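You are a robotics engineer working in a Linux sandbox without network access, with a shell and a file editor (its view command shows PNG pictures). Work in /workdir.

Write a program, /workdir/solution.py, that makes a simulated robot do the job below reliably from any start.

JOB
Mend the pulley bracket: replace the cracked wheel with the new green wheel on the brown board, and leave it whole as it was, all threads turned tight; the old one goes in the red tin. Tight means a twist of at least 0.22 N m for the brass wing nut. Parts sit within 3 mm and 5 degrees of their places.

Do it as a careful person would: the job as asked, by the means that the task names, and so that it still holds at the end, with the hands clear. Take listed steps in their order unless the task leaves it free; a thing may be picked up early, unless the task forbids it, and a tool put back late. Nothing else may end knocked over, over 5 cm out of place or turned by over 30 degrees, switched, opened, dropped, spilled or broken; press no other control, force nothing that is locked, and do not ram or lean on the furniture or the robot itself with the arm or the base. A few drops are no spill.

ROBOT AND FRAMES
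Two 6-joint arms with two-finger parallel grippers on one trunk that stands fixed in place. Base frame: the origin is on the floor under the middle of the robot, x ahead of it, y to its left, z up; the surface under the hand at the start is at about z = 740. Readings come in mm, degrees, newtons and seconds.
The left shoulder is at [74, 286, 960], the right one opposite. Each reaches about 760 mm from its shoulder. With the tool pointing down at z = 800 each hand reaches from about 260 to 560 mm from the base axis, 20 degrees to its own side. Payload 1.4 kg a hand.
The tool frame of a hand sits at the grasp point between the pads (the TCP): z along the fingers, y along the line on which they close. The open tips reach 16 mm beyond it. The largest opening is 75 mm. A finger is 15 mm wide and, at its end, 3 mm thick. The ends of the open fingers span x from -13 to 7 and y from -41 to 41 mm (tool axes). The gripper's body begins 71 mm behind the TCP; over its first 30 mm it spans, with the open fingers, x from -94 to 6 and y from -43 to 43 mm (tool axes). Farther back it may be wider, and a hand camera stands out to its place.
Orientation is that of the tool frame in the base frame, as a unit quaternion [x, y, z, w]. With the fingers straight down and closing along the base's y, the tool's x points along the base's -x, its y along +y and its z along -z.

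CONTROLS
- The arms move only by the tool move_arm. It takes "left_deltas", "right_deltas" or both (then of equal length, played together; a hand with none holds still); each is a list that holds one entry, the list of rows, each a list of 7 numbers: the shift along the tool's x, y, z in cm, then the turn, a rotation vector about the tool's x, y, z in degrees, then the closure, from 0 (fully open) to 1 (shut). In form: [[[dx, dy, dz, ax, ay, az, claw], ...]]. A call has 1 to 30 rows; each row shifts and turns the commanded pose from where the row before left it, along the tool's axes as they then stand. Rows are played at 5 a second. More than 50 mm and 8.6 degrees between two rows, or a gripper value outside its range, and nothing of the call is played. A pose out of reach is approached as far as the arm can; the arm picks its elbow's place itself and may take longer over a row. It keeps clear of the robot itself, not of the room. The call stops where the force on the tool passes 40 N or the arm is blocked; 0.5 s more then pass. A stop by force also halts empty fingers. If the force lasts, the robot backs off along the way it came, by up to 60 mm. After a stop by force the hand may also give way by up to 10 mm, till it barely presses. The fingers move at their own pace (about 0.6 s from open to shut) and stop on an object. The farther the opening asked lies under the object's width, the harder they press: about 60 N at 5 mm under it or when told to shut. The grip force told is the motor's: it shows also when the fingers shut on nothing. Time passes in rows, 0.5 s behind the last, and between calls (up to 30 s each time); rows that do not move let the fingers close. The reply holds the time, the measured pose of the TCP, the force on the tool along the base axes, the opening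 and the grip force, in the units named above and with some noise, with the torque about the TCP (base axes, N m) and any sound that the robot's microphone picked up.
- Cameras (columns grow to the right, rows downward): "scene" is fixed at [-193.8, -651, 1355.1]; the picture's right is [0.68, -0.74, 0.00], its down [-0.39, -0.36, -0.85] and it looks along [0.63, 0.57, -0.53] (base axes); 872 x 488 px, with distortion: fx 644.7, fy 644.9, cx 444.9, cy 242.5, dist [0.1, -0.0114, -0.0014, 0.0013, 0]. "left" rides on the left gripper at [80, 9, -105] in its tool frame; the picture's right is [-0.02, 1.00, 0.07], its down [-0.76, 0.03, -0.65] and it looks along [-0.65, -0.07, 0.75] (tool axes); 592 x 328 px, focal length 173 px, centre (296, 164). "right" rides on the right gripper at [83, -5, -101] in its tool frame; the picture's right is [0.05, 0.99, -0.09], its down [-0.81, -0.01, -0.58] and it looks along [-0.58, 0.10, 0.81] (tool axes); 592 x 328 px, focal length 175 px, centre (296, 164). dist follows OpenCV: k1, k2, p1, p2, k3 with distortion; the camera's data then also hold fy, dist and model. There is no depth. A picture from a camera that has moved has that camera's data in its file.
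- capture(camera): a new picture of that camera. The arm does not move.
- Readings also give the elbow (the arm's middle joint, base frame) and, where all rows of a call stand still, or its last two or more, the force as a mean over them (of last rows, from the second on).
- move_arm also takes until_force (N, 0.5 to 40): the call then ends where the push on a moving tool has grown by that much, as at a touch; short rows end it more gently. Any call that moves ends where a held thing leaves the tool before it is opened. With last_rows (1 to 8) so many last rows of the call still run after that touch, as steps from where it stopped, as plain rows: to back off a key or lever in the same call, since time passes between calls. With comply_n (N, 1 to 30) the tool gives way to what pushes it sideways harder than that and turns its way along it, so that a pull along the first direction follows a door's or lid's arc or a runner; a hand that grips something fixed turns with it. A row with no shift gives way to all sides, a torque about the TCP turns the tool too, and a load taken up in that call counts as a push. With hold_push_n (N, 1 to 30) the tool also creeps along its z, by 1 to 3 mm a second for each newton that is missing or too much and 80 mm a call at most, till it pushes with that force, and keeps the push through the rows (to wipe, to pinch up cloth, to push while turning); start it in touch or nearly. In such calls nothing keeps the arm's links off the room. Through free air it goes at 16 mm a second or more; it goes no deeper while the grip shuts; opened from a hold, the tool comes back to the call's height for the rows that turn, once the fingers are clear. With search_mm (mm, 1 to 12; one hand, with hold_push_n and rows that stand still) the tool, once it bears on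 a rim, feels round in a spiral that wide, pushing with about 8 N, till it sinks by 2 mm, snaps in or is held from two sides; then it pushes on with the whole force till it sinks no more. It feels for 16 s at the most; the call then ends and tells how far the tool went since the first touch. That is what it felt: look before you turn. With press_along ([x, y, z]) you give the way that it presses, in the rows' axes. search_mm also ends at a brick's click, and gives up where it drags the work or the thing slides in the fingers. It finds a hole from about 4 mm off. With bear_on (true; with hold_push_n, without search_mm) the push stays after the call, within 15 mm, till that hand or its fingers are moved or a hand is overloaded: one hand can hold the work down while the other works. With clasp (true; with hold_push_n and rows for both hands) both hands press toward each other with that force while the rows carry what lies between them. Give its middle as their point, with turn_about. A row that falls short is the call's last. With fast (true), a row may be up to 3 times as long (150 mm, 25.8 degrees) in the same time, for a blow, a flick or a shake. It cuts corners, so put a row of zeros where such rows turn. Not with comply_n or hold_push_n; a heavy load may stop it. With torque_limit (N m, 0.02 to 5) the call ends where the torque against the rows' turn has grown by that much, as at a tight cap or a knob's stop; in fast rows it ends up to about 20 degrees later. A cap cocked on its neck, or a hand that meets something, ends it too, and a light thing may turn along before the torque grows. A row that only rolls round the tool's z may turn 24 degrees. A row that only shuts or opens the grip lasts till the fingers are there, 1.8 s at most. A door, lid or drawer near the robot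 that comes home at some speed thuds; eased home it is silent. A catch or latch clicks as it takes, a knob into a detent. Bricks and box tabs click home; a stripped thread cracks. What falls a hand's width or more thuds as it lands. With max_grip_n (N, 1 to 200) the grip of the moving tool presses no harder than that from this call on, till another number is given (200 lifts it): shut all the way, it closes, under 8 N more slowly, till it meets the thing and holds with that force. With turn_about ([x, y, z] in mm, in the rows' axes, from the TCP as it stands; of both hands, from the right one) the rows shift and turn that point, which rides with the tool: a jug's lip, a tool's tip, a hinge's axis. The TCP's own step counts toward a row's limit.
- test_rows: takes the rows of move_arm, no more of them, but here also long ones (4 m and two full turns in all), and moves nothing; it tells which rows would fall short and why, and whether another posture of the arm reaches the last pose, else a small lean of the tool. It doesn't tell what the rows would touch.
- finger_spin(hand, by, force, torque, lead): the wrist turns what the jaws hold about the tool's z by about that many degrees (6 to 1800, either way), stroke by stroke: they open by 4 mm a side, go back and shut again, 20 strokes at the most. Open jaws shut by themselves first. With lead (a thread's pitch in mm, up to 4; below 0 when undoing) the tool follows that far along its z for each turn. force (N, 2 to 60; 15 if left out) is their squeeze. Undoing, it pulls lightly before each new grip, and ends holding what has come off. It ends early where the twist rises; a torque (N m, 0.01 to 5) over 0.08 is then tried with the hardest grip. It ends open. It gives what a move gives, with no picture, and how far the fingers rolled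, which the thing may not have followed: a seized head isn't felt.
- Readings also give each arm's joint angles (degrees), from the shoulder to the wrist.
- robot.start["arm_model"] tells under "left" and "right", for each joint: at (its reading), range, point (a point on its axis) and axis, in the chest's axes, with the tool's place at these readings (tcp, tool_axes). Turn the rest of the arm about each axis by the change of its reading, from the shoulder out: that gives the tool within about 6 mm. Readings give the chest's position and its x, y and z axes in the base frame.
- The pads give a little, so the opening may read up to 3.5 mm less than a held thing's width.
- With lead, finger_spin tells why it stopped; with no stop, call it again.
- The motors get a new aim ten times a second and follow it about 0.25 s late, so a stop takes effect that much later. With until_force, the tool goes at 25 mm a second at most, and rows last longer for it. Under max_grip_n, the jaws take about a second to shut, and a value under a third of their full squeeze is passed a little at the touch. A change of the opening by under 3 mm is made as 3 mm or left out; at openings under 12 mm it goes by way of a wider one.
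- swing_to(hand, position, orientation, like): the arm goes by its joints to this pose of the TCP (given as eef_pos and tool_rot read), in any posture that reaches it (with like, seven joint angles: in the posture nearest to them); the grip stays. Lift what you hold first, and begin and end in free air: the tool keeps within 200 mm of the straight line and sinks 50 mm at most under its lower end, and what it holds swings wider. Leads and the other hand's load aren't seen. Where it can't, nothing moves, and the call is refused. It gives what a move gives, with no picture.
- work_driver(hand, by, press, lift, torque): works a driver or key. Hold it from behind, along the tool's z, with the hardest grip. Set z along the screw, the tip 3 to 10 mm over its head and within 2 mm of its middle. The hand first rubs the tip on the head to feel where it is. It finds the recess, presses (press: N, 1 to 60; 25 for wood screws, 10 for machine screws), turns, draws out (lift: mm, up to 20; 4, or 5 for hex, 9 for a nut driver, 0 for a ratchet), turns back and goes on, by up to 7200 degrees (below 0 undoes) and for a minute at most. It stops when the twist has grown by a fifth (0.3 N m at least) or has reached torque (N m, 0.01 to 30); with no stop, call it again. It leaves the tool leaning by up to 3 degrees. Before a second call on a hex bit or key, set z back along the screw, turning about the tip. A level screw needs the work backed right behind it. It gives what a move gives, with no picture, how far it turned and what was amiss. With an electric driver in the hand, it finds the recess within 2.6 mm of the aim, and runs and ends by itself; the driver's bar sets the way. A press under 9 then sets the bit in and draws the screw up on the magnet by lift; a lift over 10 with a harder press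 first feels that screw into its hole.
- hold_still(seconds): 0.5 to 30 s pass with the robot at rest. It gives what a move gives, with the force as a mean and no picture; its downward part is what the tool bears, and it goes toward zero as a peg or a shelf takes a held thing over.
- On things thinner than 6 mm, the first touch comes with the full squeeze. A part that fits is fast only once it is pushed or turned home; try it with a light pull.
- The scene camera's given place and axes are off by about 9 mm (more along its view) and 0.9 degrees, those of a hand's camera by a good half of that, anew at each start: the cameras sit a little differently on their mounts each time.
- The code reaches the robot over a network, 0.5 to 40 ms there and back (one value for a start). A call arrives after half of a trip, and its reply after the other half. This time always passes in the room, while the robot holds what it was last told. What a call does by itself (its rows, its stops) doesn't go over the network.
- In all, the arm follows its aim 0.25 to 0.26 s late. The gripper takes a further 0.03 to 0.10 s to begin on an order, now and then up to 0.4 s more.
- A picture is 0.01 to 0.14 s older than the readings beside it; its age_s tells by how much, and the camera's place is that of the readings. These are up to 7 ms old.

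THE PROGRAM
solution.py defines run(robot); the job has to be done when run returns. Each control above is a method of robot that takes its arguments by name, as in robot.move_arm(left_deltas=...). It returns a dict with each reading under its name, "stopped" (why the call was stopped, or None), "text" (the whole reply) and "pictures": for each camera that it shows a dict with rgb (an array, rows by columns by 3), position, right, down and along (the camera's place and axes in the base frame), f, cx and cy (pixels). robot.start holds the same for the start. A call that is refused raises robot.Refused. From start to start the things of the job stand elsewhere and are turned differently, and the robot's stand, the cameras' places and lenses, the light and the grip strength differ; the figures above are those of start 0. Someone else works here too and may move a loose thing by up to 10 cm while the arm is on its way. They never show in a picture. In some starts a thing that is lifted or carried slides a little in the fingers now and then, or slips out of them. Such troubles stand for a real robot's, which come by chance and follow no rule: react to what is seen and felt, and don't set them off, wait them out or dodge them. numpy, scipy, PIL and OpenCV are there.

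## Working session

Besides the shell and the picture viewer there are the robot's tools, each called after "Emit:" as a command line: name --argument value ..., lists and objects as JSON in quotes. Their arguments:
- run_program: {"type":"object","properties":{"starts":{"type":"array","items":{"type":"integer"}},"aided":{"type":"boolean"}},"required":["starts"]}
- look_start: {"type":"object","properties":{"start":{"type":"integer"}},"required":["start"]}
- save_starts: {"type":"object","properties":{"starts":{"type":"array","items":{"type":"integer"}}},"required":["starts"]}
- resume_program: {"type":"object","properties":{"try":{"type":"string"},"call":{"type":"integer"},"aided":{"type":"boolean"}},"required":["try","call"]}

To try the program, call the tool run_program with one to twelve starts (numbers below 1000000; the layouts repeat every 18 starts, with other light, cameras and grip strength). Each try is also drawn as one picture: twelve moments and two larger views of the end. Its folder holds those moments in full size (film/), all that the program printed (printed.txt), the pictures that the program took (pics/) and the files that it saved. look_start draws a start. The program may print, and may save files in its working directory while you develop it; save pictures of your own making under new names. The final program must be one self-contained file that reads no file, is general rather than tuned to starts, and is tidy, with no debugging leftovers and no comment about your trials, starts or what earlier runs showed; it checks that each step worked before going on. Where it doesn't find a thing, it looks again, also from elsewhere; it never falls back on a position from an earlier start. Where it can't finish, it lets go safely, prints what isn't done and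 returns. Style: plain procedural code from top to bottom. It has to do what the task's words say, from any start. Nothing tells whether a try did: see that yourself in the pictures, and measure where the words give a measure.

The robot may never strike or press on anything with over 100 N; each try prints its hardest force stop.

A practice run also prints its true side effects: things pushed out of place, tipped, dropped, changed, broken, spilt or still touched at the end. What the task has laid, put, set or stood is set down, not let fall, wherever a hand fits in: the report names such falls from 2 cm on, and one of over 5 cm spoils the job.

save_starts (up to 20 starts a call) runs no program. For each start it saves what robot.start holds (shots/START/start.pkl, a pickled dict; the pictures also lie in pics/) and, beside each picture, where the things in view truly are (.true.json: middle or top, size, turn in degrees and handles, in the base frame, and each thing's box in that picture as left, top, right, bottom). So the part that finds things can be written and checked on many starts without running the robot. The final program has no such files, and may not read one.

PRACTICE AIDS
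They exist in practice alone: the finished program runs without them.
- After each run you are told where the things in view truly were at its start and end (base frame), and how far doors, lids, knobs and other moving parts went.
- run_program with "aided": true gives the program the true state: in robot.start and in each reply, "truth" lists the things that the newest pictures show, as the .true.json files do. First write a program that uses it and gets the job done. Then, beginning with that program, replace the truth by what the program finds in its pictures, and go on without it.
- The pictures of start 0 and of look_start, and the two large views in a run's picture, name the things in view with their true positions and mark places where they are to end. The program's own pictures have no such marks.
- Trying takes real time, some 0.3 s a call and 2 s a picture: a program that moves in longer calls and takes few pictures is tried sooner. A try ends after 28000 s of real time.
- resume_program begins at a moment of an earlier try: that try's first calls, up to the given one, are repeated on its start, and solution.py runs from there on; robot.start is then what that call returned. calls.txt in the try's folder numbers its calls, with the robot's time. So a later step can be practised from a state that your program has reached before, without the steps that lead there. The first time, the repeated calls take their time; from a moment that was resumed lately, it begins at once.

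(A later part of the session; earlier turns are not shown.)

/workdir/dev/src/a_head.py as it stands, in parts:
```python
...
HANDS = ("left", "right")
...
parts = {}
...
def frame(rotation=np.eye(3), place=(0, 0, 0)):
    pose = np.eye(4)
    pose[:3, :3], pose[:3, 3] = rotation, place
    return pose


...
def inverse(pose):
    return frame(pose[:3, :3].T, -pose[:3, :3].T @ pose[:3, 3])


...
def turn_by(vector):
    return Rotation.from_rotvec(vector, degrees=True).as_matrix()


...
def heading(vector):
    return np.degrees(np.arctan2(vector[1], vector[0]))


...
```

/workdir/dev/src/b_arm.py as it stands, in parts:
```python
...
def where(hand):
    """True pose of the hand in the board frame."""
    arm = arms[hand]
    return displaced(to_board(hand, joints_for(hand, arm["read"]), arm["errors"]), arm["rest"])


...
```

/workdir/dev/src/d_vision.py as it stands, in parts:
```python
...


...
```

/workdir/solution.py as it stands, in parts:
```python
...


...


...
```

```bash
    return turned([(radius, z), (radius - 0.05, z + 0.01)], y)


def make_shapes():
    """Bodies of each kind of thing, about the middle of its underside."""
    bracket = [block((-149.9, 69.6), (-449.5, 449.5), (-8, 0)),
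               block((-21.65, 21.65), (-194.5, 189.1), (0, 5.4)),
               block((-44.9, 44.9), (189.1, 195), (0, 69.7))]
    bracket += [turned([(4, 5.4), (4, AXLE_TOP)], y) for y in AXLES]
    for s in (-1, 1):
        bracket += [turned([(7.5, 5.4), (7.5, BAR_SEAT)], s * STUD_Y, outline=False),
                    turned([(3.8, BAR_SEAT), (3.8, STUD_TOP)], s * STUD_Y, outline=False),
                    block((-13.8, 13.8), (s * 195.7, s * 204.4), (0, 5.7))]
        bracket += [block((t * 22.6, t * 31.4), (s * 141.2, s * 168.8), (0, 5.7)) for t in (-1, 1)]
    wing = [(6, 1), (13, 4), (20, 13), (19.5, 18), (16, 20), (12, 18), (6, 9)]
    nut = [turned([(8, 0), (6.5, 10)])]
    nut += [solid([(x, s * y, z) for y, z in wing for x in (-2, 2)]) for s in (-1, 1)]
    bar = [block((-11, 11), (-172, 172), (0, 7.85))]
    bar += [hole(4.85, 7.85, y) for y in AXLES + (-STUD_Y, STUD_Y)]
    return {"bracket": bracket, "nut": nut, "bar": bar,
            "wheel": [turned([(25.9, 0), (25.9, 15.8)]), hole(4.6, 15.8)],
            "cap": [turned([(7.45, 0), (7.45, 14.5), (5, 17)])]}


SHAPES = make_shapes()


E
cat > dev/src/d_vision.py <<'E'
# ---------------------------------------------------------------- fitting shapes to pictures

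def camera_pose(picture):
    axes = np.array([picture["right"], picture["down"], picture["along"]], float).T
    return frame(Rotation.from_matrix(axes).as_matrix(), picture["position"])


def make_view(picture):
    """A picture ready for use; 'pose' is its camera's pose, 'hidden' marks what the hands cover."""
    rgb = np.asarray(picture["rgb"], np.float32)
    return {"rgb": rgb, "light": (rgb / 255) ** 2.2, "f": picture["f"],
            "centre": np.array([picture["cx"], picture["cy"]]) - 0.5,
            "pose": camera_pose(picture), "hidden": np.zeros(rgb.shape[:2], np.uint8)}


def project(view, points):
    """Pixels of points that are given in the camera's frame."""
    return view["f"] * points[..., :2] / np.maximum(points[..., 2:], 1.0) + view["centre"]


def pixels_of(view, points):
    return project(view, apply(inverse(view["pose"]), points))


def on_level(view, pixels, height):
    """Where the rays through these pixels meet a level plane."""
    rays = np.c_[(np.reshape(pixels, (-1, 2)) - view["centre"]) / view["f"],
                 np.ones(np.size(pixels) // 2)] @ view["pose"][:3, :3].T
    eye = view["pose"][:3, 3]
    return eye + rays * (height - eye[2]) / np.minimum(rays[:, 2:], -1e-3)


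def sample(image, pixels, method=cv2.INTER_LINEAR):
    pixels = pixels.astype(np.float32)
    return cv2.remap(image, pixels[..., 0], pixels[..., 1], method)


def in_sight(view, pixels):
    rows, columns = view["hidden"].shape
    inside = np.all((pixels > 5) & (pixels < [columns - 6, rows - 6]), axis=1)
    x, y = pixels[inside].round().astype(int).T
    inside[inside] = view["hidden"][y, x] == 0
    return inside


def silhouette(view, hulls, grow=0):
    """Mask of convex point sets that are given in the camera's frame."""
    mask = np.zeros_like(view["hidden"])
    for points in hulls:
        if points[:, 2].max() > 10:
            cv2.fillConvexPoly(mask, cv2.convexHull(project(view, points).round().astype(np.int32)), 1)
    return cv2.dilate(mask, np.ones((2 * grow + 1, 2 * grow + 1), np.uint8))


def gripper_hulls(opening):
    """Convex point sets that cover a gripper, about its pinch point."""
    tip = np.vstack([FINGER[1:7], [-25, 0, -11.3]])
    root = np.array([FINGER[6], FINGER[1], [8, 36, -66], [8, 0, -72], [-66, 0, -72], [-66, 28, -72]])
    hulls = [(half + [0, opening / 2, 0]) * [1, s, 1] for half in (tip, root) for s in (-1, 1)]
    hulls.append(np.array([(x, y, z) for x in (8, -94) for y in (-50, 50) for z in (-64, -110)]))
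    return [hull - PINCH for hull in hulls]


def covered(body, eye, points):
    """Which of the points the body hides from the eye."""
    normals, offsets = body["planes"][:, :3], body["planes"][:, 3] + 0.2
    slope = (points - eye) @ normals.T
    crossing = -(normals @ eye + offsets) / np.where(np.abs(slope) < 1e-9, 1e-9, slope)
    enter = np.where(slope < 0, crossing, 0).max(axis=1)
    return enter < np.where(slope >= 0, crossing, 1).min(axis=1).clip(max=1)


def outline_points(view, things, screens=()):
    """Points about 2 px apart on the visible edges of things, with directions and weights.

    Things and screens are pairs of a kind and a pose in the camera's frame."""
    pieces = []
    for kind, pose in things:
        eye = np.r_[inverse(pose)[:3, 3], 1]
        for body in SHAPES[kind]:
            front = body["faces"] @ eye > 0
            sharp = np.sum(body["faces"][:, 0, :3] * body["faces"][:, 1, :3], axis=1) < 0.5
            shown = (front[:, 0] != front[:, 1]) | (front[:, 0] & sharp)
            pieces.append(apply(pose, body["ends"][shown]))
    ends = np.vstack(pieces)
    ends = ends[ends[:, :, 2].min(axis=1) > 25]
    spans = np.linalg.norm(project(view, ends[:, 1]) - project(view, ends[:, 0]), axis=1)
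    counts = np.ceil(spans / 2.2).clip(1, 60).astype(int)
    piece = np.repeat(np.arange(len(ends)), counts)
    along = (np.arange(len(piece)) - (np.cumsum(counts) - counts)[piece] + 0.5) / counts[piece]
    ways = (ends[:, 1] - ends[:, 0])[piece]
    points = ends[piece, 0] + along[:, None] * ways
    keep = np.nonzero(in_sight(view, project(view, points)) & (spans[piece] > 0.1))[0]
    for kind, pose in list(things) + list(screens):
        back = inverse(pose)
        for body in SHAPES[kind]:
            keep = keep[~covered(body, back[:3, 3], apply(back, points[keep]))]
    return points[keep], ways[keep], (spans / counts / 2.2)[piece][keep]


def image_normals(view, points, ways):
    pixels = project(view, points)
    along = project(view, points + 1e-3 * ways) - pixels
    along /= np.linalg.norm(along, axis=1, keepdims=True) + 1e-12
    return pixels, along[:, ::-1] * [-1, 1]


def edges_across(view, pixels, normals, reach):
    """Offsets and strengths of the picture's edges along each normal."""
    steps = np.arange(-reach - 1, reach + 1.01, 0.5)
    lines = pixels[:, None] + steps[:, None] * normals[:, None]
    aside = (normals[:, ::-1] * [1, -1])[:, None]
    light = sum(sample(view["light"], lines + k * aside, cv2.INTER_CUBIC) for k in (-1, 0, 1)) / 3
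    slope = np.linalg.norm(light[:, 2:] - light[:, :-2], axis=2)
    before, here, after = slope[:, :-2], slope[:, 1:-1], slope[:, 2:]
    contrast = 116 * here / (np.abs(light[:, 2:-2]).mean(axis=2) + 0.01) ** 0.55
    peak = (here >= before) & (here > after) & (contrast > 8)
    peak &= here > 0.3 * cv2.dilate(here, np.ones((1, 9), np.uint8))
    offsets = steps[2:-2] + 0.25 * (before - after) / np.minimum(before - 2 * here + after, -1e-9)
    return np.where(peak, offsets, 0), peak * contrast / (contrast + 25)


def crowded(pixels, normals):
    """Which outline points have another edge so near that the two blur together."""
    a, b = cKDTree(pixels).query_pairs(2.8, output_type="ndarray").T
    gap = pixels[b] - pixels[a]
    across = np.abs(np.sum(gap * normals[a], axis=1))
    beside = (across > 0.6) & (np.sum(gap ** 2, axis=1) - across ** 2 < 1.5)
    return np.isin(np.arange(len(pixels)), np.r_[a[beside], b[beside]])


def fit_edges(view, things, pose, slack, screens=(), reaches=(6, 4, 2.5, 2)):
    """Move a rigid group of things till its outline lies on the picture's edges.

    The pose is the group's, in the camera's frame; slack tells how far it may be off along
    and about its own axes. Gives the new pose, the share of the outline that found an edge,
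    and how many points that share amounts to."""
    stiffness = 0.5 / np.r_[slack[:3], np.radians(slack[3:])] ** 2
    moved = np.zeros(6)
    for reach in reaches:
        points, ways, weights = outline_points(view, [(k, pose @ p) for k, p in things], screens)
        if len(points) < 8:
            return pose, 0.0, 0.0
        pixels, normals = image_normals(view, points, ways)
        weights = weights * np.where(crowded(pixels, normals), 0.2, 1)
        offsets, strengths = edges_across(view, pixels, normals, reach)
        local, every = apply(inverse(pose), points), np.arange(len(points))
        for _ in range(5):
            points = apply(pose, local)
            gaps = offsets - np.sum((project(view, points) - pixels) * normals, axis=1)[:, None]
            votes = strengths / (1 + (gaps / (0.6 * reach - 0.7)) ** 2) ** 2
            best = votes.argmax(axis=1)
            gap, weight = gaps[every, best], votes[every, best] * weights
            depth = points[:, 2:]
            pull = np.c_[normals, -np.sum(normals * points[:, :2] / depth, axis=1)]
            pull = (view["f"] / depth * pull) @ pose[:3, :3]
            slopes = np.c_[pull, np.cross(local, pull)]
            step = np.linalg.solve(slopes.T @ (slopes * weight[:, None]) + np.diag(stiffness),
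                                   slopes.T @ (weight * gap) - stiffness * moved)
            moved += step
            pose = pose @ frame(turn_by(np.degrees(step[3:])), step[:3])
    found = weights @ ((np.abs(gap) < 0.8) & (weight > 0))
    return pose, found / weights.sum(), found


def edge_maps(view):
    """How much edge there is around each pixel, for twelve directions."""
    if "edges" not in view:
        smooth = cv2.GaussianBlur(view["rgb"], (0, 0), 0.7)
        dx, dy = cv2.Sobel(smooth, -1, 1, 0) / 8, cv2.Sobel(smooth, -1, 0, 1) / 8
        xx, yy, xy = np.sum(dx * dx, axis=2), np.sum(dy * dy, axis=2), np.sum(dx * dy, axis=2)
        angle, strength = 0.5 * np.arctan2(2 * xy, xx - yy), (xx + yy) / (xx + yy + 144)
        maps = [strength * np.cos(angle - k * np.pi / 12) ** 8 * (view["hidden"] == 0)
                for k in range(12)]
        view["edges"] = np.array([cv2.GaussianBlur(m, (0, 0), 1.5)
                                  - 0.7 * cv2.GaussianBlur(m, (0, 0), 6) for m in maps])
    return view["edges"]


def slide_search(view, things, pose, span):
    """The group's pose, slid by up to span pixels to where its outline meets most edges."""
    points, ways, weights = outline_points(view, [(k, pose @ p) for k, p in things])
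    if len(points) < 8:
        return 0.0, pose
    maps = np.pad(edge_maps(view), ((0, 0), (span, span), (span, span)))
    pixels, normals = image_normals(view, points, ways)
    bins = np.round(heading(normals.T) / 15).astype(int) % 12
    score = sum(weight * maps[k, y:y + 2 * span + 1, x:x + 2 * span + 1]
                for k, (x, y), weight in zip(bins, pixels.round().astype(int), weights))
    y, x = np.array(np.unravel_index(score.argmax(), score.shape)) - span
    scale = np.median(points[:, 2]) / view["f"]
    return score.max(), shift(x * scale, y * scale) @ pose


# ---------------------------------------------------------------- where the hands are

def finger_outline(opening):
    """Points on both fingers' outlines, about the pinch point, and the outlines' directions."""
    points, ways = [], []
    for s in (-1, 1):
        corners = (FINGER + [0, opening / 2, 0]) * [1, s, 1] - PINCH
        for a, b, count in zip(corners[:-1], corners[1:], (14, 5, 4, 2, 6, 6, 8, 8)):
            points += [a + (k + 0.5) / count * (b - a) for k in range(count)]
            ways += [s * (b - a)] * count
    return np.array(points), np.array(ways)


def calibrate_mount(hand, view):
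    """Find how the camera sits on its gripper from the fingers' dark outlines."""
    arm = arms[hand]
    given = inverse(arm["read"]) @ view["pose"]
    points, ways = finger_outline(arm["opening"])
    _, normals = image_normals(view, apply(inverse(given), points), ways @ given[:3, :3])
    grey = cv2.GaussianBlur(np.log(view["rgb"].max(axis=2) + 20), (0, 0), 0.8)
    grid = np.mgrid[-13:13.1:1.0, -13:13.1:1.0, -21:21.1:2.0].reshape(3, -1).T
    pixels = project(view, apply(inverse(given), points) - grid[:, None])
    contrast = sample(grey, pixels + 1.5 * normals) - sample(grey, pixels - 1.5 * normals)
    change = np.r_[grid[np.abs(contrast.clip(-0.5, 0.5).sum(axis=1)).argmax()], 0, 0, 0]

    def outline_at(change):
        return project(view, apply(inverse(given @ frame(turn_by(change[3:]), change[:3])), points))

    for reach in (3, 2):
        pixels = outline_at(change)
        offsets, strengths = edges_across(view, pixels, normals, reach)
        edge = pixels + normals * offsets[np.arange(len(points)), strengths.argmax(axis=1), None]
        weights = strengths.max(axis=1) * 3

        def misfit(change):
            gaps = np.sum((outline_at(change) - edge) * normals, axis=1)
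            return np.r_[gaps * weights, change[3:] / 0.35]

        result = least_squares(misfit, change, loss="cauchy")
        change = result.x
    share = np.mean((np.abs(result.fun[:-3]) < 1) & (weights > 0))
    return given @ frame(turn_by(change[3:]), change[:3]), share


def fixed_things():
    """The bracket on its board and the parts that are known to sit on it."""
    return [("bracket", np.eye(4))] + [(part["kind"], part["pose"]) for part in parts.values()
                                       if part["at"] == "bracket"]


def hide_hands(view):
    """Mark what the grippers and their loads cover in a view."""
    hulls = []
    for hand in HANDS:
        if "errors" in arms[hand]:
            pose = inverse(view["pose"]) @ where(hand)
            hulls += [apply(pose, hull) for hull in gripper_hulls(arms[hand]["opening"])
                      if hand == view["hand"] or apply(pose, hull)[:, 2].min() > 10]
    view["hidden"] = silhouette(view, hulls, 2)


def locate_camera(view, search):
    """Fit the bracket to a view. Gives the camera's pose and how well it fits."""
    things, guess = fixed_things(), inverse(view["pose"])
    screens = [(part["kind"], guess @ where(part["at"]) @ part["grip"])
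               for part in parts.values() if part["at"] in HANDS]
    starts = [guess]
    if search:
        tried = [slide_search(view, things, frame(turn("z", roll), (0, 0, depth)) @ guess, 30)
                 for roll in (-5, -2.5, 0, 2.5, 5) for depth in (-12, 0, 12)]
        starts = [pose for _, pose in sorted(tried, key=lambda t: -t[0])[:4]]
    hand = where(view["hand"])
    things = [(kind, inverse(hand) @ pose) for kind, pose in things]
    slack = np.array([15, 15, 15, 5, 5, 5] if search else [3, 3, 3, 0.7, 0.7, 0.7])
    pose, share, count = max((fit_edges(view, things, start @ hand, slack, screens)
                              for start in starts), key=lambda fit: fit[2])
    return hand @ inverse(pose), share, count


def photograph(hand):
    view = make_view(state["robot"].capture(camera=hand)["pictures"][hand])
    view["hand"] = hand
    return view


def look(hand, learn=True):
    """Take a picture with a hand's camera and tell from it where the hand truly is."""
    arm, view = arms[hand], photograph(hand)
    view["pose"] = where(hand) @ arm["mount"]
    hide_hands(view)
    pose, share, count = locate_camera(view, search=len(arm["sightings"]) < 2)
    if share < 0.7:
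        pose, share, count = max((pose, share, count), locate_camera(view, search=True),
                                 key=lambda fit: fit[2])
    view["sure"] = share > 0.55 and count > 60
    note("look", hand, "%.2f %d" % (share, count), difference(pose @ inverse(arm["mount"]), where(hand)), view=view, pose=pose)  #DEV
    if view["sure"]:
        view["pose"] = pose
        if learn:
            learn_pose(hand, pose @ inverse(arm["mount"]))
    return view


def colour_mask(view, colour):
    red, green, blue = np.moveaxis(cv2.GaussianBlur(view["rgb"], (0, 0), 0.8) + 4, 2, 0)
    if colour == "green":
        mask = (green > 1.25 * red) & (green > 1.05 * blue) & (green > 35)
    else:
        mask = (red > 2.0 * green) & (red > 1.7 * blue) & (red > 60)
    return mask & (view["hidden"] == 0)


def bracket_guesses(view, level):
    """Likely places of the bracket in the base frame, each with the axle that lacks green."""
    ground = np.mgrid[250:750:4, -500:500:4].transpose(1, 2, 0).astype(float)
    green = sample(colour_mask(view, "green").astype(np.float32),
                   pixels_of(view, np.dstack([ground, np.full(ground.shape[:2], level + 18)])))
    green = np.sqrt(cv2.GaussianBlur(green, (0, 0), 4).clip(0))
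    cells = np.dstack(np.meshgrid(np.arange(green.shape[1]), np.arange(green.shape[0])))
    guesses = {}
    for yaw in range(-36, 37, 2):
        along = turn("z", yaw)[1::-1, 1] / 4
        wheels = [sample(green, cells + y * along) for y in AXLES]
        for odd in range(4):
            score = sum(wheels) - 2 * wheels[odd]
            if score.max() > guesses.get(odd, (0,))[0]:
                x, y = ground[np.unravel_index(score.argmax(), score.shape)]
                guesses[odd] = (score.max(), np.array([x, y, level, yaw]))
    return [guess for _, guess in sorted(guesses.values(), key=lambda g: -g[0])]


def find_bracket(hand):
    """Look over the table till the hand's camera has found its own fingers and the bracket."""
    arm, side = arms[hand], SIDE[hand]
    for x, y, z, yaw in ((350, 200, 930, 0), (340, 130, 950, -10), (380, 280, 910, -20)):
        play(hand, line(arm["aim"], hand_pose((x, side * y, z), side * yaw, 25)), FULL_OPENING)
        view = photograph(hand)
        arm["mount"], fingers = calibrate_mount(hand, view)
        view["pose"] = arm["read"] @ arm["mount"]
        fits = []
        for guess in bracket_guesses(view, 748.0):
            arm["errors"] = np.r_[guess, np.zeros(6)]
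            view["pose"] = where(hand) @ arm["mount"]
            hide_hands(view)
            fits.append(locate_camera(view, search=True))
        pose, share, count = max(fits, key=lambda fit: fit[2], default=(None, 0, 0))
        note("find", hand, fingers, [(round(f[1], 2), int(f[2])) for f in fits], view=view, pose=pose)  #DEV
        if fingers > 0.6 and share > 0.7 and count > 150:
            learn_pose(hand, pose @ inverse(arm["mount"]))
            view["pose"] = pose
            return view
    raise Failed("the bracket was not found")


E
cat > dev/devkit.py <<'E'


# ======== DEV
import pickle as _pk, time as _time, traceback as _tb, zlib as _zl
np.set_printoptions(precision=2, suppress=True, linewidth=220)
REC = []; _LOG = []; VIEWS = []
def note(*a, view=None, pose=None):
    r = state.get("robot")
    _LOG.append("[%d %.0fs] " % (getattr(r, "n", 0), getattr(r, "t", 0)) + " ".join(("%.2f" % x if isinstance(x, float) else str(x)) for x in a))
    if view is not None and pose is not None:
        VIEWS.append((r.n, pose, fixed_things(), np.packbits(view["hidden"])))
def truth(name, k=None):
    W = state["robot"].W; out = []
    for t in state["robot"].truth:
        if name in t["name"] and "foot_top_z" in t:
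            out.append(np.r_[apply(inverse(W), t["centre"]), wrap(t["yaw"] + 90 - heading(W[:, 0])), t["tilt"]].round(1))
    return sorted(out, key=lambda o: o[1])
def checkpoint():
    r = state["robot"]
    r.marks[r.n] = _pk.dumps((arms, parts, {k: v for k, v in state.items() if k != "robot"}, r.W)); note("CHECKPOINT", r.n)
class Recorder:
    def __init__(s, robot):
        s.r = robot; s.start = robot.start; s.Refused = robot.Refused; s.n = 0; s.t = 0; s.marks = {}; s.W = None
        s.truth = robot.start.get("truth"); REC.append(("start", {}, dict(robot.start)))
        if s.truth and not robot.start.get("time_s", 1):
            g = lambda n: [t for t in s.truth if t["name"] == n and "centre" in t]
            c = sorted([np.array(t["centre"]) for t in g("thread cap")], key=lambda c: c[1]); o = (c[0] + c[1]) / 2
            s.W = upright(o[0], o[1], g("cracked wheel")[0]["centre"][2] - 14, heading(c[1] - c[0]) - 90)
    def __getattr__(s, name):
        def call(**kw):
            r = getattr(s.r, name)(**kw); s.n += 1; s.t = r.get("time_s", s.t); s.truth = r.get("truth", s.truth); s.last = r
            REC.append((name, kw, dict(r)))
            odd = [l for l in r["text"].split("\n") if not l.startswith(("left_", "right_", "chest", "time_s", "head", "taken", "left joints", "right joints"))]
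            if odd: note("   >>", " | ".join(odd)[:260])
            return r
        return call
def restore(folder, n):
    a, p, s, W = _pk.loads(_pk.load(open(folder + "/marks.pkl", "rb"))[n])
    arms.update(a); parts.update(p); state.update(s); state["robot"].W = W; state["robot"].n = n
_run = run
def run(robot):
    r = Recorder(robot); state["robot"] = r; t0 = _time.time()
    try:
        _run(r)
    except Exception:
        note(_tb.format_exc()); print(_tb.format_exc()[-600:])
    note("real", _time.time() - t0, "cpu", _time.process_time())
    open("log.txt", "w").write("\n".join(_LOG) + "\n")
    for _, _, rep in REC:
        rep["pictures"] = {c: {k: v for k, v in p.items() if k != "rgb"} for c, p in rep.get("pictures", {}).items()}
    _pk.dump((REC, VIEWS), open("rec.pkl", "wb")); _pk.dump(r.marks, open("marks.pkl", "wb"))
E
cat > dev/build.sh <<'E'
#!/bin/bash
# build.sh [experiment.py] -> dev build with recorder;  build.sh final -> clean build
cd /workdir
if [ "$1" = final ]; then cat dev/src/*.py | grep -v '#DEV' > solution.py
else cat dev/src/*.py $1 dev/devkit.py > solution.py; fi
python3 -c "import solution"
E
chmod +x dev/build.sh
cat > dev/x1.py <<'E'
def begin(robot):
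    state["robot"] = robot
    for hand in HANDS:
        arms[hand] = {"claw": 0.0, "rest": np.zeros(6), "sightings": []}
    take_readings(robot.start)
    for hand in HANDS:
        arms[hand]["aim"] = arms[hand]["read"]
        y = SIDE[hand] * STUD_Y
        parts[hand + " cap"] = {"kind": "cap", "at": "bracket", "pose": shift(0, y, CAP_SEAT)}
        parts[hand + " nut"] = {"kind": "nut", "at": "bracket", "pose": shift(0, y, NUT_SEAT)}
    parts["bar"] = {"kind": "bar", "at": "bracket", "pose": shift(0, 0, BAR_SEAT)}
    for y in AXLES:
        parts["wheel %d" % y] = {"kind": "wheel", "at": "bracket", "pose": shift(0, y, WHEEL_SEAT)}
def st(h,*a):
    A=arms[h]; note(*a,'at',where(h)[:3,3],'dq',joints_for(h,A['aim'])-joints_for(h,A['read']),'F',A['force'],A['torque'],'op',A['opening'])
E
cat > dev/e4.py <<'E'
def run(robot):
    begin(robot)
    for h in HANDS: find_bracket(h)
    for h in HANDS:
        s=SIDE[h]
        for pl,yaw,lean in (((-50,s*140,110),0,20),((-60,s*140,90),-s*45,10),((-80,s*155,30),0,20)):
            move(h,hand_pose(pl,yaw,lean)); look(h); note(arms[h]['errors'])
        P=hand_pose((-80,s*155,14),0,20); move(h,P,opening=20); st(h); settle(h,P); st(h); look(h); settle(h,P); st(h)
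        for z in (10,8,6,4,2,0,-4,-10,-20):
            move(h,hand_pose((-80,s*155,z),0,20)); play(h,[arms[h]['aim']]*3); st(h,z)
            if z in (2,-20): look(h,False)
        move(h,hand_pose((-80,s*155,100),0,20))
    move('left',hand_pose((-100,200,120),0,20))
    h='right'
    P=hand_pose((0,-155,90),0,20); move(h,P,opening=34); settle(h,P); look(h)
    P=hand_pose((0,-155,64),0,20); move(h,P,speed=50); st(h); settle(h,P); look(h); settle(h,P); st(h)
    checkpoint()
    set_fingers(h,0,30); st(h,'grip'); look(h,False)
    for z in range(68,120,5):
        move(h,hand_pose((0,-155,z),0,20)); st(h,z,truth('cap')[0],truth('line br'))
    look(h)
    P=hand_pose((-70,-210,100),0,20); move(h,P); P=hand_pose((-70,-210,16),0,20); move(h,P); settle(h,P); look(h); note(truth('cap'))
    move(h,hand_pose((-70,-210,7),0,20),speed=20); st(h,truth('cap')); set_fingers(h,30); move(h,hand_pose((-70,-210,90),0,20)); look(h); note(truth('cap'))
    P=hand_pose((-30,-155,60),0,35); move(h,P,opening=75); look(h)
    P=hand_pose((0,-155,85),90,5); move(h,hand_pose((-30,-155,90),0,20),P,opening=30); settle(h,P); look(h)
    checkpoint()
E
cat dev/x1.py dev/e4.py > tmp/exp.py; dev/build.sh tmp/exp.py; cat > tmp/k.py <<'E'
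import sys; sys.path.insert(0,'/workdir')
from solution import *
import pickle,time
class R: n=0;t=0
V,CC=pickle.load(open('tmp/fing.pkl','rb'))
for s in range(18):
    d=pickle.load(open(f'shots/{s}/start.pkl','rb')); r=R(); r.start=d
    r.move_arm=lambda **k:d; r.capture=lambda camera:d
    begin(r); import solution
    for h in HANDS:
        t0=time.time(); del solution._LOG[:]
        try: find_bracket(h)
        except Failed: pass
        print(s,solution._LOG[0],arms[h]['errors'][:4],(shift(*PINCH)@arms[h]['mount'])[:3,3]-CC[(s,h)][:3,3],'%.1f'%(time.time()-t0))
print(joints_for(h,arms[h]['read']),d[h+'_joint angles'],difference(forward(h,joints_for(h,arms[h]['read'])),arms[h]['read']))
E
python3 tmp/k.py
```

```text
0 [0 0s] find left 0.95 [(np.float64(0.3), 184), (np.float64(0.29), 160), (np.float64(0.38), 140), (np.float64(0.5), 160)] [ 482. -320.  748.    8.] [-0.15  0.69  0.03] 8.5
0 [0 0s] find right 1.00 [(np.float64(0.61), 232), (np.float64(0.41), 170), (np.float64(0.59), 219), (np.float64(0.6), 209)] [ 422. -240.  748.   -4.] [-0.06  0.05 -0.09] 8.3
1 [0 0s] find left 0.94 [(np.float64(0.8), 354), (np.float64(0.23), 110), (np.float64(0.47), 279), (np.float64(0.57), 254)] [ 499.79 -171.67  746.07  -17.05] [-0.02  0.56  0.03] 3.1
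1 [0 0s] find right 0.89 [(np.float64(0.93), 521), (np.float64(0.93), 521), (np.float64(0.2), 168), (np.float64(0.22), 164)] [ 513.12 -284.59  747.04 -100.53] [ 0.06  0.14 -0.14] 3.5
2 [0 0s] find left 0.96 [(np.float64(0.84), 314), (np.float64(0.83), 310), (np.float64(0.76), 281), (np.float64(0.67), 224)] [525.08  68.18 745.34  -3.99] [ 0.02  0.45 -0.16] 2.9
2 [0 0s] find right 0.96 [(np.float64(0.51), 278), (np.float64(0.61), 291), (np.float64(0.8), 340), (np.float64(0.51), 298)] [429.95  21.95 748.47  11.98] [-0.17 -0.99 -0.11] 3.0
3 [0 0s] find left 0.95 [(np.float64(0.93), 429), (np.float64(0.21), 103), (np.float64(0.55), 249), (np.float64(0.93), 430)] [498.86  16.68 741.04  -1.99] [-0.1   0.34 -0.03] 2.9
3 [0 0s] find right 0.92 [(np.float64(0.94), 421), (np.float64(0.25), 153), (np.float64(0.39), 148), (np.float64(0.47), 193)] [476.44  39.05 728.17   8.08] [-0.08 -0.49  0.05] 2.9
4 [0 0s] find left 0.96 [(np.float64(0.94), 441), (np.float64(0.16), 102), (np.float64(0.56), 249), (np.float64(0.94), 441)] [554.84  -4.29 766.53   8.98] [-0.45  1.49  0.06] 2.9
4 [0 0s] find right 0.97 [(np.float64(0.92), 343), (np.float64(0.61), 249), (np.float64(0.92), 343), (np.float64(0.92), 343)] [552.57 -49.32 759.11  -2.54] [-3.42  3.54 16.42] 2.8
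5 [0 0s] find left 0.94 [(np.float64(0.95), 344), (np.float64(0.64), 181), (np.float64(0.65), 232), (np.float64(0.47), 173)] [ 459.86 -184.8   757.92   -2.59] [-0.13  0.28  0.01] 2.5
5 [0 0s] find right 0.90 [(np.float64(0.92), 315), (np.float64(0.66), 214), (np.float64(0.75), 257), (np.float64(0.93), 317)] [576.35   0.98 754.04  -1.47] [-0.51 -1.92  0.22] 2.7
6 [0 0s] find left 0.86 [(np.float64(0.91), 488), (np.float64(0.45), 262), (np.float64(0.91), 488), (np.float64(0.18), 82)] [475.82  34.61 751.11   9.6 ] [-0.41  1.97  0.13] 2.8
6 [0 0s] find right 0.93 [(np.float64(0.88), 381), (np.float64(0.38), 219), (np.float64(0.56), 341), (np.float64(0.88), 380)] [394.06 178.91 755.17  19.98] [-0.07 -0.66 -0.04] 2.9
7 [0 0s] find left 0.94 [(np.float64(0.93), 369), (np.float64(0.93), 370), (np.float64(0.56), 220), (np.float64(0.93), 373)] [448.79 -41.8  750.2   -1.09] [-0.32  0.36 -0.02] 2.7
7 [0 0s] find right 0.96 [(np.float64(0.87), 352), (np.float64(0.58), 217), (np.float64(0.61), 263), (np.float64(0.87), 351)] [473.61 -54.47 748.87  -3.8 ] [14.44 -4.99 -7.48] 3.0
8 [0 0s] find left 0.85 [(np.float64(0.93), 526), (np.float64(0.93), 527), (np.float64(0.62), 596), (np.float64(0.28), 123)] [ 510. -360.  748.   22.] [-0.67  2.    0.31] 9.1
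8 [0 0s] find right 0.98 [(np.float64(0.93), 440), (np.float64(0.7), 245), (np.float64(0.93), 439), (np.float64(0.7), 245)] [452.99  66.39 759.19   1.83] [-0.07  0.11 -0.2 ] 2.9
9 [0 0s] find left 0.99 [(np.float64(0.89), 540), (np.float64(0.18), 109), (np.float64(0.89), 539), (np.float64(0.89), 540)] [452.53  43.1  747.08  -7.3 ] [13.28  4.61 -3.74] 3.4
9 [0 0s] find right 0.89 [(np.float64(0.95), 436), (np.float64(0.72), 247), (np.float64(0.44), 273), (np.float64(0.78), 266)] [430.77  72.88 750.35   4.39] [-0.16 -1.75  0.11] 2.7
10 [0 0s] find left 0.97 [(np.float64(0.95), 904), (np.float64(0.26), 108), (np.float64(0.25), 151), (np.float64(0.59), 422)] [453.18  16.07 737.83   4.28] [0.12 0.37 0.19] 2.9
10 [0 0s] find right 0.92 [(np.float64(0.96), 450), (np.float64(0.78), 323), (np.float64(0.78), 398), (np.float64(0.96), 449)] [471.01  77.5  746.55  14.  ] [-0.11 -0.8   0.01] 2.7
11 [0 0s] find left 0.99 [(np.float64(0.93), 432), (np.float64(0.69), 365), (np.float64(0.93), 430), (np.float64(0.93), 432)] [457.66 -94.02 756.87 -13.68] [-0.17 -0.28 -0.18] 2.8
11 [0 0s] find right 0.96 [(np.float64(0.95), 790), (np.float64(0.63), 497), (np.float64(0.95), 790), (np.float64(0.93), 767)] [462.28 -96.23 756.23 -12.98] [-0.07 -0.12  0.05] 3.1
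12 [0 0s] find left 0.93 [(np.float64(0.72), 433), (np.float64(0.3), 213), (np.float64(0.84), 495), (np.float64(0.84), 499)] [479.91 -40.89 745.53  -8.29] [ 5.9  -6.67  0.69] 3.4
12 [0 0s] find right 0.92 [(np.float64(0.93), 525), (np.float64(0.44), 251), (np.float64(0.55), 309), (np.float64(0.64), 365)] [483.18 -81.72 759.24 -19.2 ] [-0.11 -0.72 -0.05] 3.1
13 [0 0s] find left 0.90 [(np.float64(0.91), 473), (np.float64(0.91), 472), (np.float64(0.57), 327), (np.float64(0.91), 473)] [513.48 -63.34 758.83 -11.59] [-0.17  0.71  0.03] 2.9
13 [0 0s] find right 0.98 [(np.float64(0.85), 418), (np.float64(0.49), 231), (np.float64(0.41), 166), (np.float64(0.85), 419)] [524.24 -90.65 757.74 -16.46] [-0.1  -0.17 -0.06] 2.8
14 [0 0s] find left 0.95 [(np.float64(0.88), 525), (np.float64(0.1), 52), (np.float64(0.13), 77), (np.float64(0.12), 72)] [ 502.98 -340.89  751.33   -0.7 ] [-0.12  0.61 -0.14] 2.5
14 [0 0s] find right 0.88 [(np.float64(0.93), 508), (np.float64(0.92), 508), (np.float64(0.29), 130), (np.float64(0.28), 158)] [ 561.83 -361.45  761.82  -66.86] [-0.18 -0.13 -0.11] 2.6
15 [0 0s] find left 0.97 [(np.float64(0.94), 443), (np.float64(0.94), 443), (np.float64(0.94), 443), (np.float64(0.6), 275)] [451.45   9.87 755.21   3.59] [-0.05  0.49  0.21] 2.9
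15 [0 0s] find right 0.99 [(np.float64(0.96), 487), (np.float64(0.75), 317), (np.float64(0.96), 487), (np.float64(0.95), 490)] [452.92   5.18 755.06   5.98] [-0.09 -1.89 -0.15] 2.6
16 [0 0s] find left 0.98 [(np.float64(0.2), 92), (np.float64(0.2), 93), (np.float64(0.22), 80), (np.float64(0.21), 95)] [ 614. -404.  748.   36.] [-0.06  0.06 -0.  ] 6.9
16 [0 0s] find right 0.94 [(np.float64(0.58), 249), (np.float64(0.56), 267), (np.float64(0.78), 289), (np.float64(0.33), 169)] [ 613.24 -226.11  748.82  -18.43] [-1.22 -0.96  4.59] 2.6
17 [0 0s] find left 1.00 [(np.float64(0.68), 331), (np.float64(0.51), 142), (np.float64(0.51), 193), (np.float64(0.37), 106)] [ 574. -356.  748.   14.] [-0.09  0.99  0.11] 6.5
17 [0 0s] find right 1.00 [(np.float64(0.92), 455), (np.float64(0.54), 236), (np.float64(0.93), 453), (np.float64(0.56), 262)] [452.12  65.56 739.18  29.19] [-0.03  0.19 -0.19] 2.8
[34.93 22.48 81.01 76.22  0.2  34.7 ] [34.9, 22.5, 0.0, 81.0, 76.3, 90.1, 34.7] [ 0.  0.  0. -0.  0.  0.]
```

```bash
cd /workdir; python3 - <<'E'
p='dev/src/d_vision.py'; s=open(p).read()
s=s.replace("green = np.sqrt(cv2.GaussianBlur(green, (0, 0), 4).clip(0))","green = np.tanh(6 * cv2.GaussianBlur(green, (0, 0), 3))")
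s=s.replace("for start in starts), key=lambda fit: fit[2])","for start in starts), key=merit)")
s=s.replace("""locate_camera(view, search=True),
                                 key=lambda fit: fit[2])""","locate_camera(view, search=True), key=merit)")
s=s.replace("max(fits, key=lambda fit: fit[2], default","max(fits, key=merit, default")
s=s.replace('''def edge_maps(view):''','''def merit(fit):
    return fit[1] ** 3 * fit[2]


def edge_maps(view):''')
s=s.replace("""        if fingers > 0.6 and share > 0.7 and count > 150:
""","""        if fingers > 0.7 and share > 0.82 and count > 250:
            board = arm["read"] @ arm["mount"] @ inverse(pose)
            arm["errors"][:4] = [*board[:3, 3], heading(board[:, 0])]
""")
s=s.replace("[(round(f[1], 2), int(f[2])) for f in fits]","[(round(float(f[1]), 2), int(f[2])) for f in fits]")
open(p,'w').write(s)
E
dev/build.sh tmp/exp.py
```

```text
(no output)
```

Emit:
run_program --starts '[8]' --aided true

```text
start 8: the program ran to its end; ended at 17 s after 8 calls; force stops 0; side effects: none; picture: runs/005_start8/film.png
truly, at the start (base frame, mm): green wheel middle [455.0, 168.0, 768.0], turned -87.0 degrees; green wheel middle [458.0, 102.0, 768.0], turned -87.0 degrees; green wheel middle [479.0, -275.0, 762.0], turned 173.0 degrees; green wheel middle [464.0, -30.0, 768.0], turned -87.0 degrees; keeper bar middle [460.0, 69.0, 781.0], turned -87.0 degrees; brass wing nut middle [453.0, 224.0, 795.0], turned -87.0 degrees; thread cap middle [453.0, 224.0, 818.0], turned -87.0 degrees; brass wing nut middle [467.0, -86.0, 795.0], turned -87.0 degrees; thread cap middle [467.0, -86.0, 818.0], turned -87.0 degrees; cracked wheel middle [461.0, 36.0, 768.0], turned -87.0 degrees; red tin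 top [398.0, 396.0, 758.0], turned 101.0 degrees; washing line bracket middle [460.0, 69.0, 789.0], turned -87.0 degrees; red tin middle [398.0, 396.0, 769.0], turned 101.0 degrees; brown board middle [420.0, 67.0, 753.0], turned -87.0 degrees; pulley bracket leaflet middle [665.0, 93.0, 878.0], turned -93.0 degrees; hall door middle [-14.0, -712.0, 1005.0], turned to 0.0 degrees (shut 0.0, open 100.0)
truly, at the end (base frame, mm): green wheel middle [455.0, 168.0, 768.0], turned -87.0 degrees; green wheel middle [458.0, 102.0, 768.0], turned -87.0 degrees; green wheel middle [479.0, -275.0, 762.0], turned 173.0 degrees; green wheel middle [464.0, -30.0, 768.0], turned -87.0 degrees; keeper bar middle [460.0, 69.0, 781.0], turned -87.0 degrees; brass wing nut middle [453.0, 224.0, 795.0], turned -87.0 degrees; thread cap middle [453.0, 224.0, 818.0], turned -87.0 degrees; brass wing nut middle [467.0, -86.0, 795.0], turned -87.0 degrees; thread cap middle [467.0, -86.0, 818.0], turned -87.0 degrees; cracked wheel middle [461.0, 36.0, 768.0], turned -87.0 degrees; red tin top [398.0, 396.0, 758.0], turned 101.0 degrees; washing line bracket middle [460.0, 69.0, 789.0], turned -87.0 degrees; brown board middle [420.0, 67.0, 753.0], turned -87.0 degrees; red tin middle [398.0, 396.0, 769.0], turned 101.0 degrees; pulley bracket leaflet middle [665.0, 93.0, 878.0], turned -93.0 degrees
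truly, parts that move: hall door turns from 0 (shut) to 100 (open) degrees: 0 at the start, 0 to 0 on the way, 0 at the end
Traceback (most recent call last):
  File "solution.py", line 766, in run
    _run(r)
    ~~~~^^^
  File "solution.py", line 699, in run
    for h in HANDS: find_bracket(h)
                    ~~~~~~~~~~~~^^^
  File "solution.py", line 679, in find_bracket
    raise Failed("the bracket was not found")
<run_path>.Failed: the bracket was not found
```

```bash
cd /workdir; cat $(ls -d runs/* | tail -1)/log.txt | sed 's/array//g; s/  */ /g' | cut -c1-230
```

```text
[2 2s] find left 0.79 [(0.96, 813), (0.57, 501), (0.4, 317), (0.71, 572)]
[4 8s] find right 0.97 [(0.73, 614), (0.52, 269), (0.49, 289), (0.55, 413)]
[6 12s] find right 0.98 [(0.65, 426), (0.35, 165), (0.39, 215), (0.6, 374)]
[8 17s] find right 0.97 [(0.54, 273), (0.5, 213), (0.57, 236), (0.6, 298)]
[8 17s] Traceback (most recent call last):
 File "solution.py", line 766, in run
 _run(r)
 ~~~~^^^
 File "solution.py", line 699, in run
 for h in HANDS: find_bracket(h)
 ~~~~~~~~~~~~^^^
 File "solution.py", line 679, in find_bracket
 raise Failed("the bracket was not found")
<run_path>.Failed: the bracket was not found

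[8 17s] real 28.10 cpu 12.67
```

```bash
cd /workdir; cat > dev/rv.py <<'E'
"""helpers to load recorded runs.  CLI: rv.py RUN scale cols box|- n1 n2 ... (call numbers; overlay unless n has 'r' suffix)"""
import sys,glob,pickle; sys.path.insert(0,'/workdir')
import solution as S
from solution import *
def load(run):
    d=glob.glob(f'/workdir/runs/{run}*')[0]; R,V=pickle.load(open(d+'/rec.pkl','rb'))
    files=sorted([f for f in glob.glob(d+'/pics/*.png') if int(f.split('/')[-1].split('_')[0])>0],key=lambda f:int(f.split('/')[-1].split('_')[0]))
    caps=[i for i,r in enumerate(R) if r[0]=='capture']; base=len(open(d+'/calls.txt').read().strip().split('\n'))-(len(R)-1)
    pics={}
    for i,f in zip(caps,files[len(files)-len(caps):]):
        c=R[i][1]['camera']; pics[i+base]=(c,R[i][2]['pictures'][c],f)
    return dict(dir=d,R={i+base:r for i,r in enumerate(R)},V={v[0]:v[1:] for v in V},pics=pics)
def view_of(L,n):
    c,p,f=L['pics'][n]; v=make_view({**p,'rgb':cv2.imread(f)[...,::-1]}); v['hand']=c
    if n in L['V']:
        v['pose'],v['things'],h=L['V'][n]; v['hidden']=np.unpackbits(h).reshape(v['hidden'].shape)
    return v
def overlay(v,things,sc):
    im=cv2.resize(v['rgb'][...,::-1].astype('u1'),None,fx=sc,fy=sc,interpolation=cv2.INTER_CUBIC)
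    if things:
        P,_,_=outline_points(v,[(k,inverse(v['pose'])@p) for k,p in things])
        for u in project(v,P): cv2.circle(im,tuple(np.round((u+.5)*sc-.5).astype(int).tolist()),1,(255,0,0),-1)
    return im
def sheet(ims,cols,out='/workdir/tmp/v.png'):
    ims=[cv2.resize(i,ims[0].shape[1::-1]) for i in ims]
    while len(ims)%cols: ims.append(ims[0]*0)
    cv2.imwrite(out,np.vstack([np.hstack(ims[i:i+cols]) for i in range(0,len(ims),cols)]))
def crop(im,box,sc,label):
    if box: im=im[int(box[1]*sc):int(box[3]*sc),int(box[0]*sc):int(box[2]*sc)].copy()
    cv2.putText(im,str(label),(3,16),0,0.6,(0,255,255),2); return im
if __name__=='__main__':
    L=load(sys.argv[1]); sc=float(sys.argv[2]); box=None if sys.argv[4]=='-' else list(map(int,sys.argv[4].split(','))); ims=[]
    for a in sys.argv[5:]:
        v=view_of(L,int(a.rstrip('r'))); ims.append(crop(overlay(v,None if a[-1]=='r' else v.get('things'),sc),box,sc,a))
    sheet(ims,int(sys.argv[3]))
E
python3 dev/rv.py 005 1.3 2 - 2 4 6 8
```

```text
(no output)
```

View /workdir/tmp/v.png

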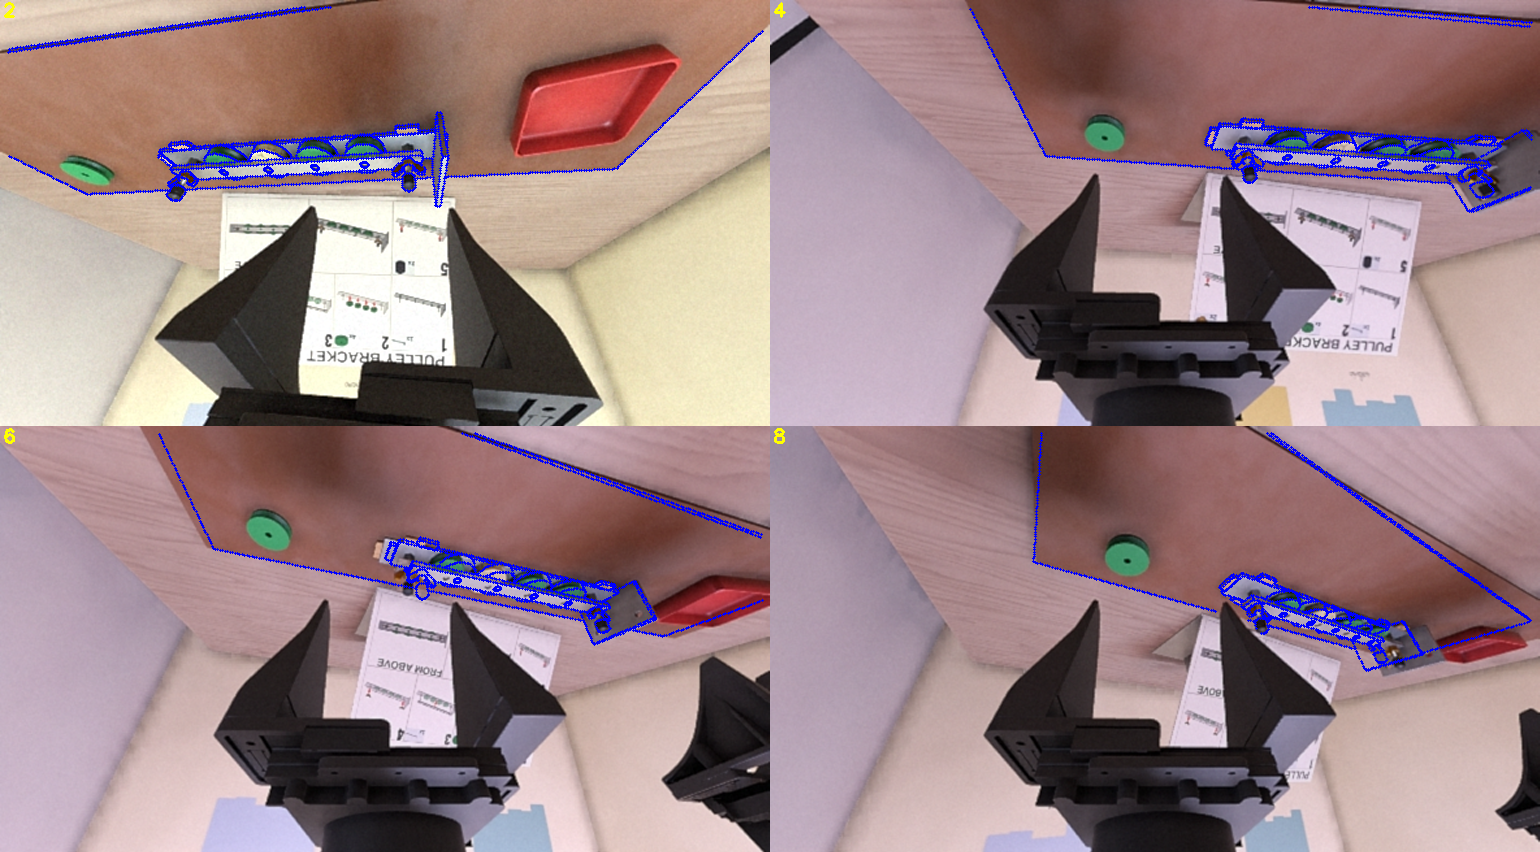

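```bash
cd /workdir; python3 - <<'E'
p='dev/src/d_vision.py'; s=open(p).read()
a=s.index("def locate_camera"); b=s.index("def photograph")
s=s[:a]+'''def locate_camera(view, guess, search=False):
    """Fit the bracket to a view. Gives the camera's pose and how well it fits."""
    things, start = fixed_things(), inverse(guess)
    screens = [(part["kind"], inverse(view["pose"]) @ where(part["at"]) @ part["grip"])
               for part in parts.values() if part["at"] in HANDS]
    slack, reaches = np.array([3, 3, 3, 0.7, 0.7, 0.7]), (6, 4, 2.5, 2)
    if search:
        start = slide_search(view, things, start, 30)[1]
        slack, reaches = 20 * slack, (12, 8, 5, 3, 2)
    hand = where(view["hand"])
    pose, share, count = fit_edges(view, [(kind, inverse(hand) @ pose) for kind, pose in things],
                                   start @ hand, slack, screens, reaches)
    return hand @ inverse(pose), share, count


def search_camera(view, best, rounds):
    """Try to better a poor fit of the camera's pose by starting from poses around it."""
    chance = np.random.default_rng(0)
    for _ in range(rounds):
        if best[1] > 0.87:
            break
        jolt = frame(turn_by(chance.normal(0, 2.5, 3)), chance.normal(0, 14, 3))
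        best = max(best, locate_camera(view, jolt @ best[0], search=True), key=merit)
    return best


'''+s[b:]
a=s.index("    pose, share, count = locate_camera(view, search=len"); b=s.index('    view["sure"] =')
s=s[:a]+'''    fit = locate_camera(view, view["pose"])
    if fit[1] < 0.8:
        fit = max(fit, locate_camera(view, view["pose"], search=True), key=merit)
    pose, share, count = search_camera(view, fit, 20 if len(arm["sightings"]) < 4 else 0)
'''+s[b:]
s=s.replace("""fits.append(locate_camera(view, search=True))
        pose, share, count = max(fits, key=merit, default=(None, 0, 0))
""","""fits.append(search_camera(view, locate_camera(view, view["pose"], search=True), 20))
            if fits[-1][1] > 0.87:
                break
        pose, share, count = max(fits, key=merit, default=(None, 0, 0))
""")
s=s.replace("((350, 200, 930, 0), (340, 130, 950, -10), (380, 280, 910, -20))","((380, 180, 940, 0), (400, 130, 960, -10), (350, 260, 920, -10))").replace("side * yaw, 25))","side * yaw, 18))")
open(p,'w').write(s)
E
dev/build.sh tmp/exp.py; sed -i 's/(shift(\*PINCH)@arms\[h\]\[.mount.\])\[:3,3\]-CC\[(s,h)\]\[:3,3\]/inverse(arms[h]["mount"])[:3,3]-apply(inverse(CC[(s,h)]),PINCH)/' tmp/k.py; python3 tmp/k.py | sed 's/\[0 0s\] find//; s/  */ /g'
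```

```text
0 left 0.95 [(0.63, 221), (0.35, 208), (0.44, 127), (0.72, 357)] [ 482. -316. 748. 8.] [-0.06 -0.01 -0.05] 28.9
0 right 1.00 [(0.91, 316)] [ 505.08 -153.85 747.93 -5.35] [-0.03 0.01 0.04] 1.0
1 left 0.94 [(0.91, 399)] [ 522.05 -147.59 745.14 -9.88] [-0.07 -0.12 0.01] 0.4
1 right 0.89 [(0.92, 521)] [ 510.28 -159.61 743.13 -12.83] [-0.04 -0.09 0.14] 0.4
2 left 0.96 [(0.93, 343)] [520.26 -33.81 745.96 -3.9 ] [-0.04 -0.06 0.15] 0.5
2 right 0.96 [(0.92, 408)] [500.73 0.56 743.34 3.22] [ 0.09 -0.01 0.05] 0.9
3 left 0.95 [(0.93, 430)] [501.34 20.27 740.95 -0.88] [-0.02 -0.01 -0.02] 0.4
3 right 0.92 [(0.94, 420)] [494.12 6.91 742.47 -2.66] [ 0.08 -0.03 -0.04] 0.4
4 left 0.96 [(0.94, 441)] [533.2 -46.31 755.86 -1.89] [-0.14 0.06 -0.2 ] 0.4
4 right 0.97 [(0.92, 343)] [528.92 -35.68 759.56 0.6 ] [ -2.29 7.4 -15.71] 0.4
5 left 0.94 [(0.95, 343)] [531.52 2.97 754.3 4.45] [ 0.01 -0.01 -0.07] 0.4
5 right 0.90 [(0.92, 317)] [536.86 4.43 754.94 3.22] [ 0.12 -0.06 -0.26] 0.5
6 left 0.86 [(0.91, 488)] [462.83 171.61 753.16 14.37] [-0.18 -0.04 -0.15] 0.5
6 right 0.93 [(0.88, 381)] [447.71 173.43 755.51 14.34] [ 0.09 -0.04 0.02] 0.6
7 left 0.94 [(0.93, 372)] [448.65 -41.72 750.13 -1.1 ] [-0.04 0.09 -0.13] 0.4
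7 right 0.96 [(0.87, 352)] [473.36 -54.47 748.65 -3.79] [ 2.6 7.92 15.38] 0.4
8 left 0.85 [(0.93, 527)] [454.39 72.06 754.54 2.29] [-0.23 0.05 -0.42] 0.4
8 right 0.98 [(0.93, 439)] [475.54 56.86 758.59 -0.79] [-0.02 -0.04 0.12] 0.4
9 left 0.99 [(0.89, 539)] [473.66 54.51 746.52 -0.32] [-2.95 8.35 11.64] 0.6
9 right 0.89 [(0.96, 425)] [483.58 53.03 746.78 -1.75] [ 0.15 -0.11 -0.05] 0.6
10 left 0.97 [(0.95, 903)] [472.17 81.4 743.53 13.79] [-0.07 -0.1 -0.07] 0.4
10 right 0.92 [(0.96, 452)] [443.13 84.49 746.35 17.2 ] [ 0.1 -0.01 -0.03] 0.6
11 left 0.99 [(0.93, 431)] [452.05 -95.33 756.8 -14.3 ] [0.07 0.01 0.04] 0.4
11 right 0.96 [(0.95, 789)] [458.26 -93.42 755.65 -11.44] [ 0.03 0. -0.08] 0.5
12 left 0.93 [(0.84, 496), (0.84, 495), (0.84, 495), (0.84, 496)] [480.04 -40.97 745.62 -8.32] [6.7 4.59 2.64] 13.6
12 right 0.92 [(0.92, 524)] [477.74 -25.92 747.45 -2.89] [ 0.05 -0.05 0.01] 0.5
13 left 0.90 [(0.91, 472)] [513.54 -63.37 758.87 -11.59] [-0.09 -0.03 -0.06] 0.6
13 right 0.98 [(0.85, 418), (0.85, 419), (0.85, 420), (0.85, 419)] [518.53 -87.32 757.66 -15.65] [ 0.03 -0.02 -0.01] 12.2
14 left 0.95 [(0.88, 525)] [461.14 -30.74 759.77 -10.14] [-0.13 -0.05 0.07] 0.5
14 right 0.88 [(0.93, 501)] [465.04 -29.87 758.28 -8.82] [0.01 0.01 0.01] 0.5
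15 left 0.97 [(0.94, 443)] [424.96 -11.88 756.94 0.44] [-0.07 0.02 -0.17] 0.6
15 right 0.99 [(0.96, 487)] [445.24 7.43 755.08 6.93] [ 0.2 -0.05 0.12] 0.4
16 left 0.98 [(0.35, 117), (0.34, 116), (0.28, 134), (0.26, 104)] [ 618. -404. 748. 32.] [-0. -0.01 -0.04] 32.5
16 right 0.94 [(0.93, 334)] [ 534.34 -122.14 740.05 -0.61] [-1.01 0.71 -4.38] 0.6
17 left 1.00 [(0.92, 345)] [518.1 31.41 734.97 9.55] [-0.12 -0. -0.1 ] 0.7
17 right 1.00 [(0.93, 452)] [500.65 22.84 739.26 7.26] [-0.01 -0.05 0.13] 0.5
[34.93 22.48 81.01 76.22 0.2 34.7 ] [34.9, 22.5, 0.0, 81.0, 76.3, 90.1, 34.7] [ 0. 0. 0. -0. 0. 0.]
```

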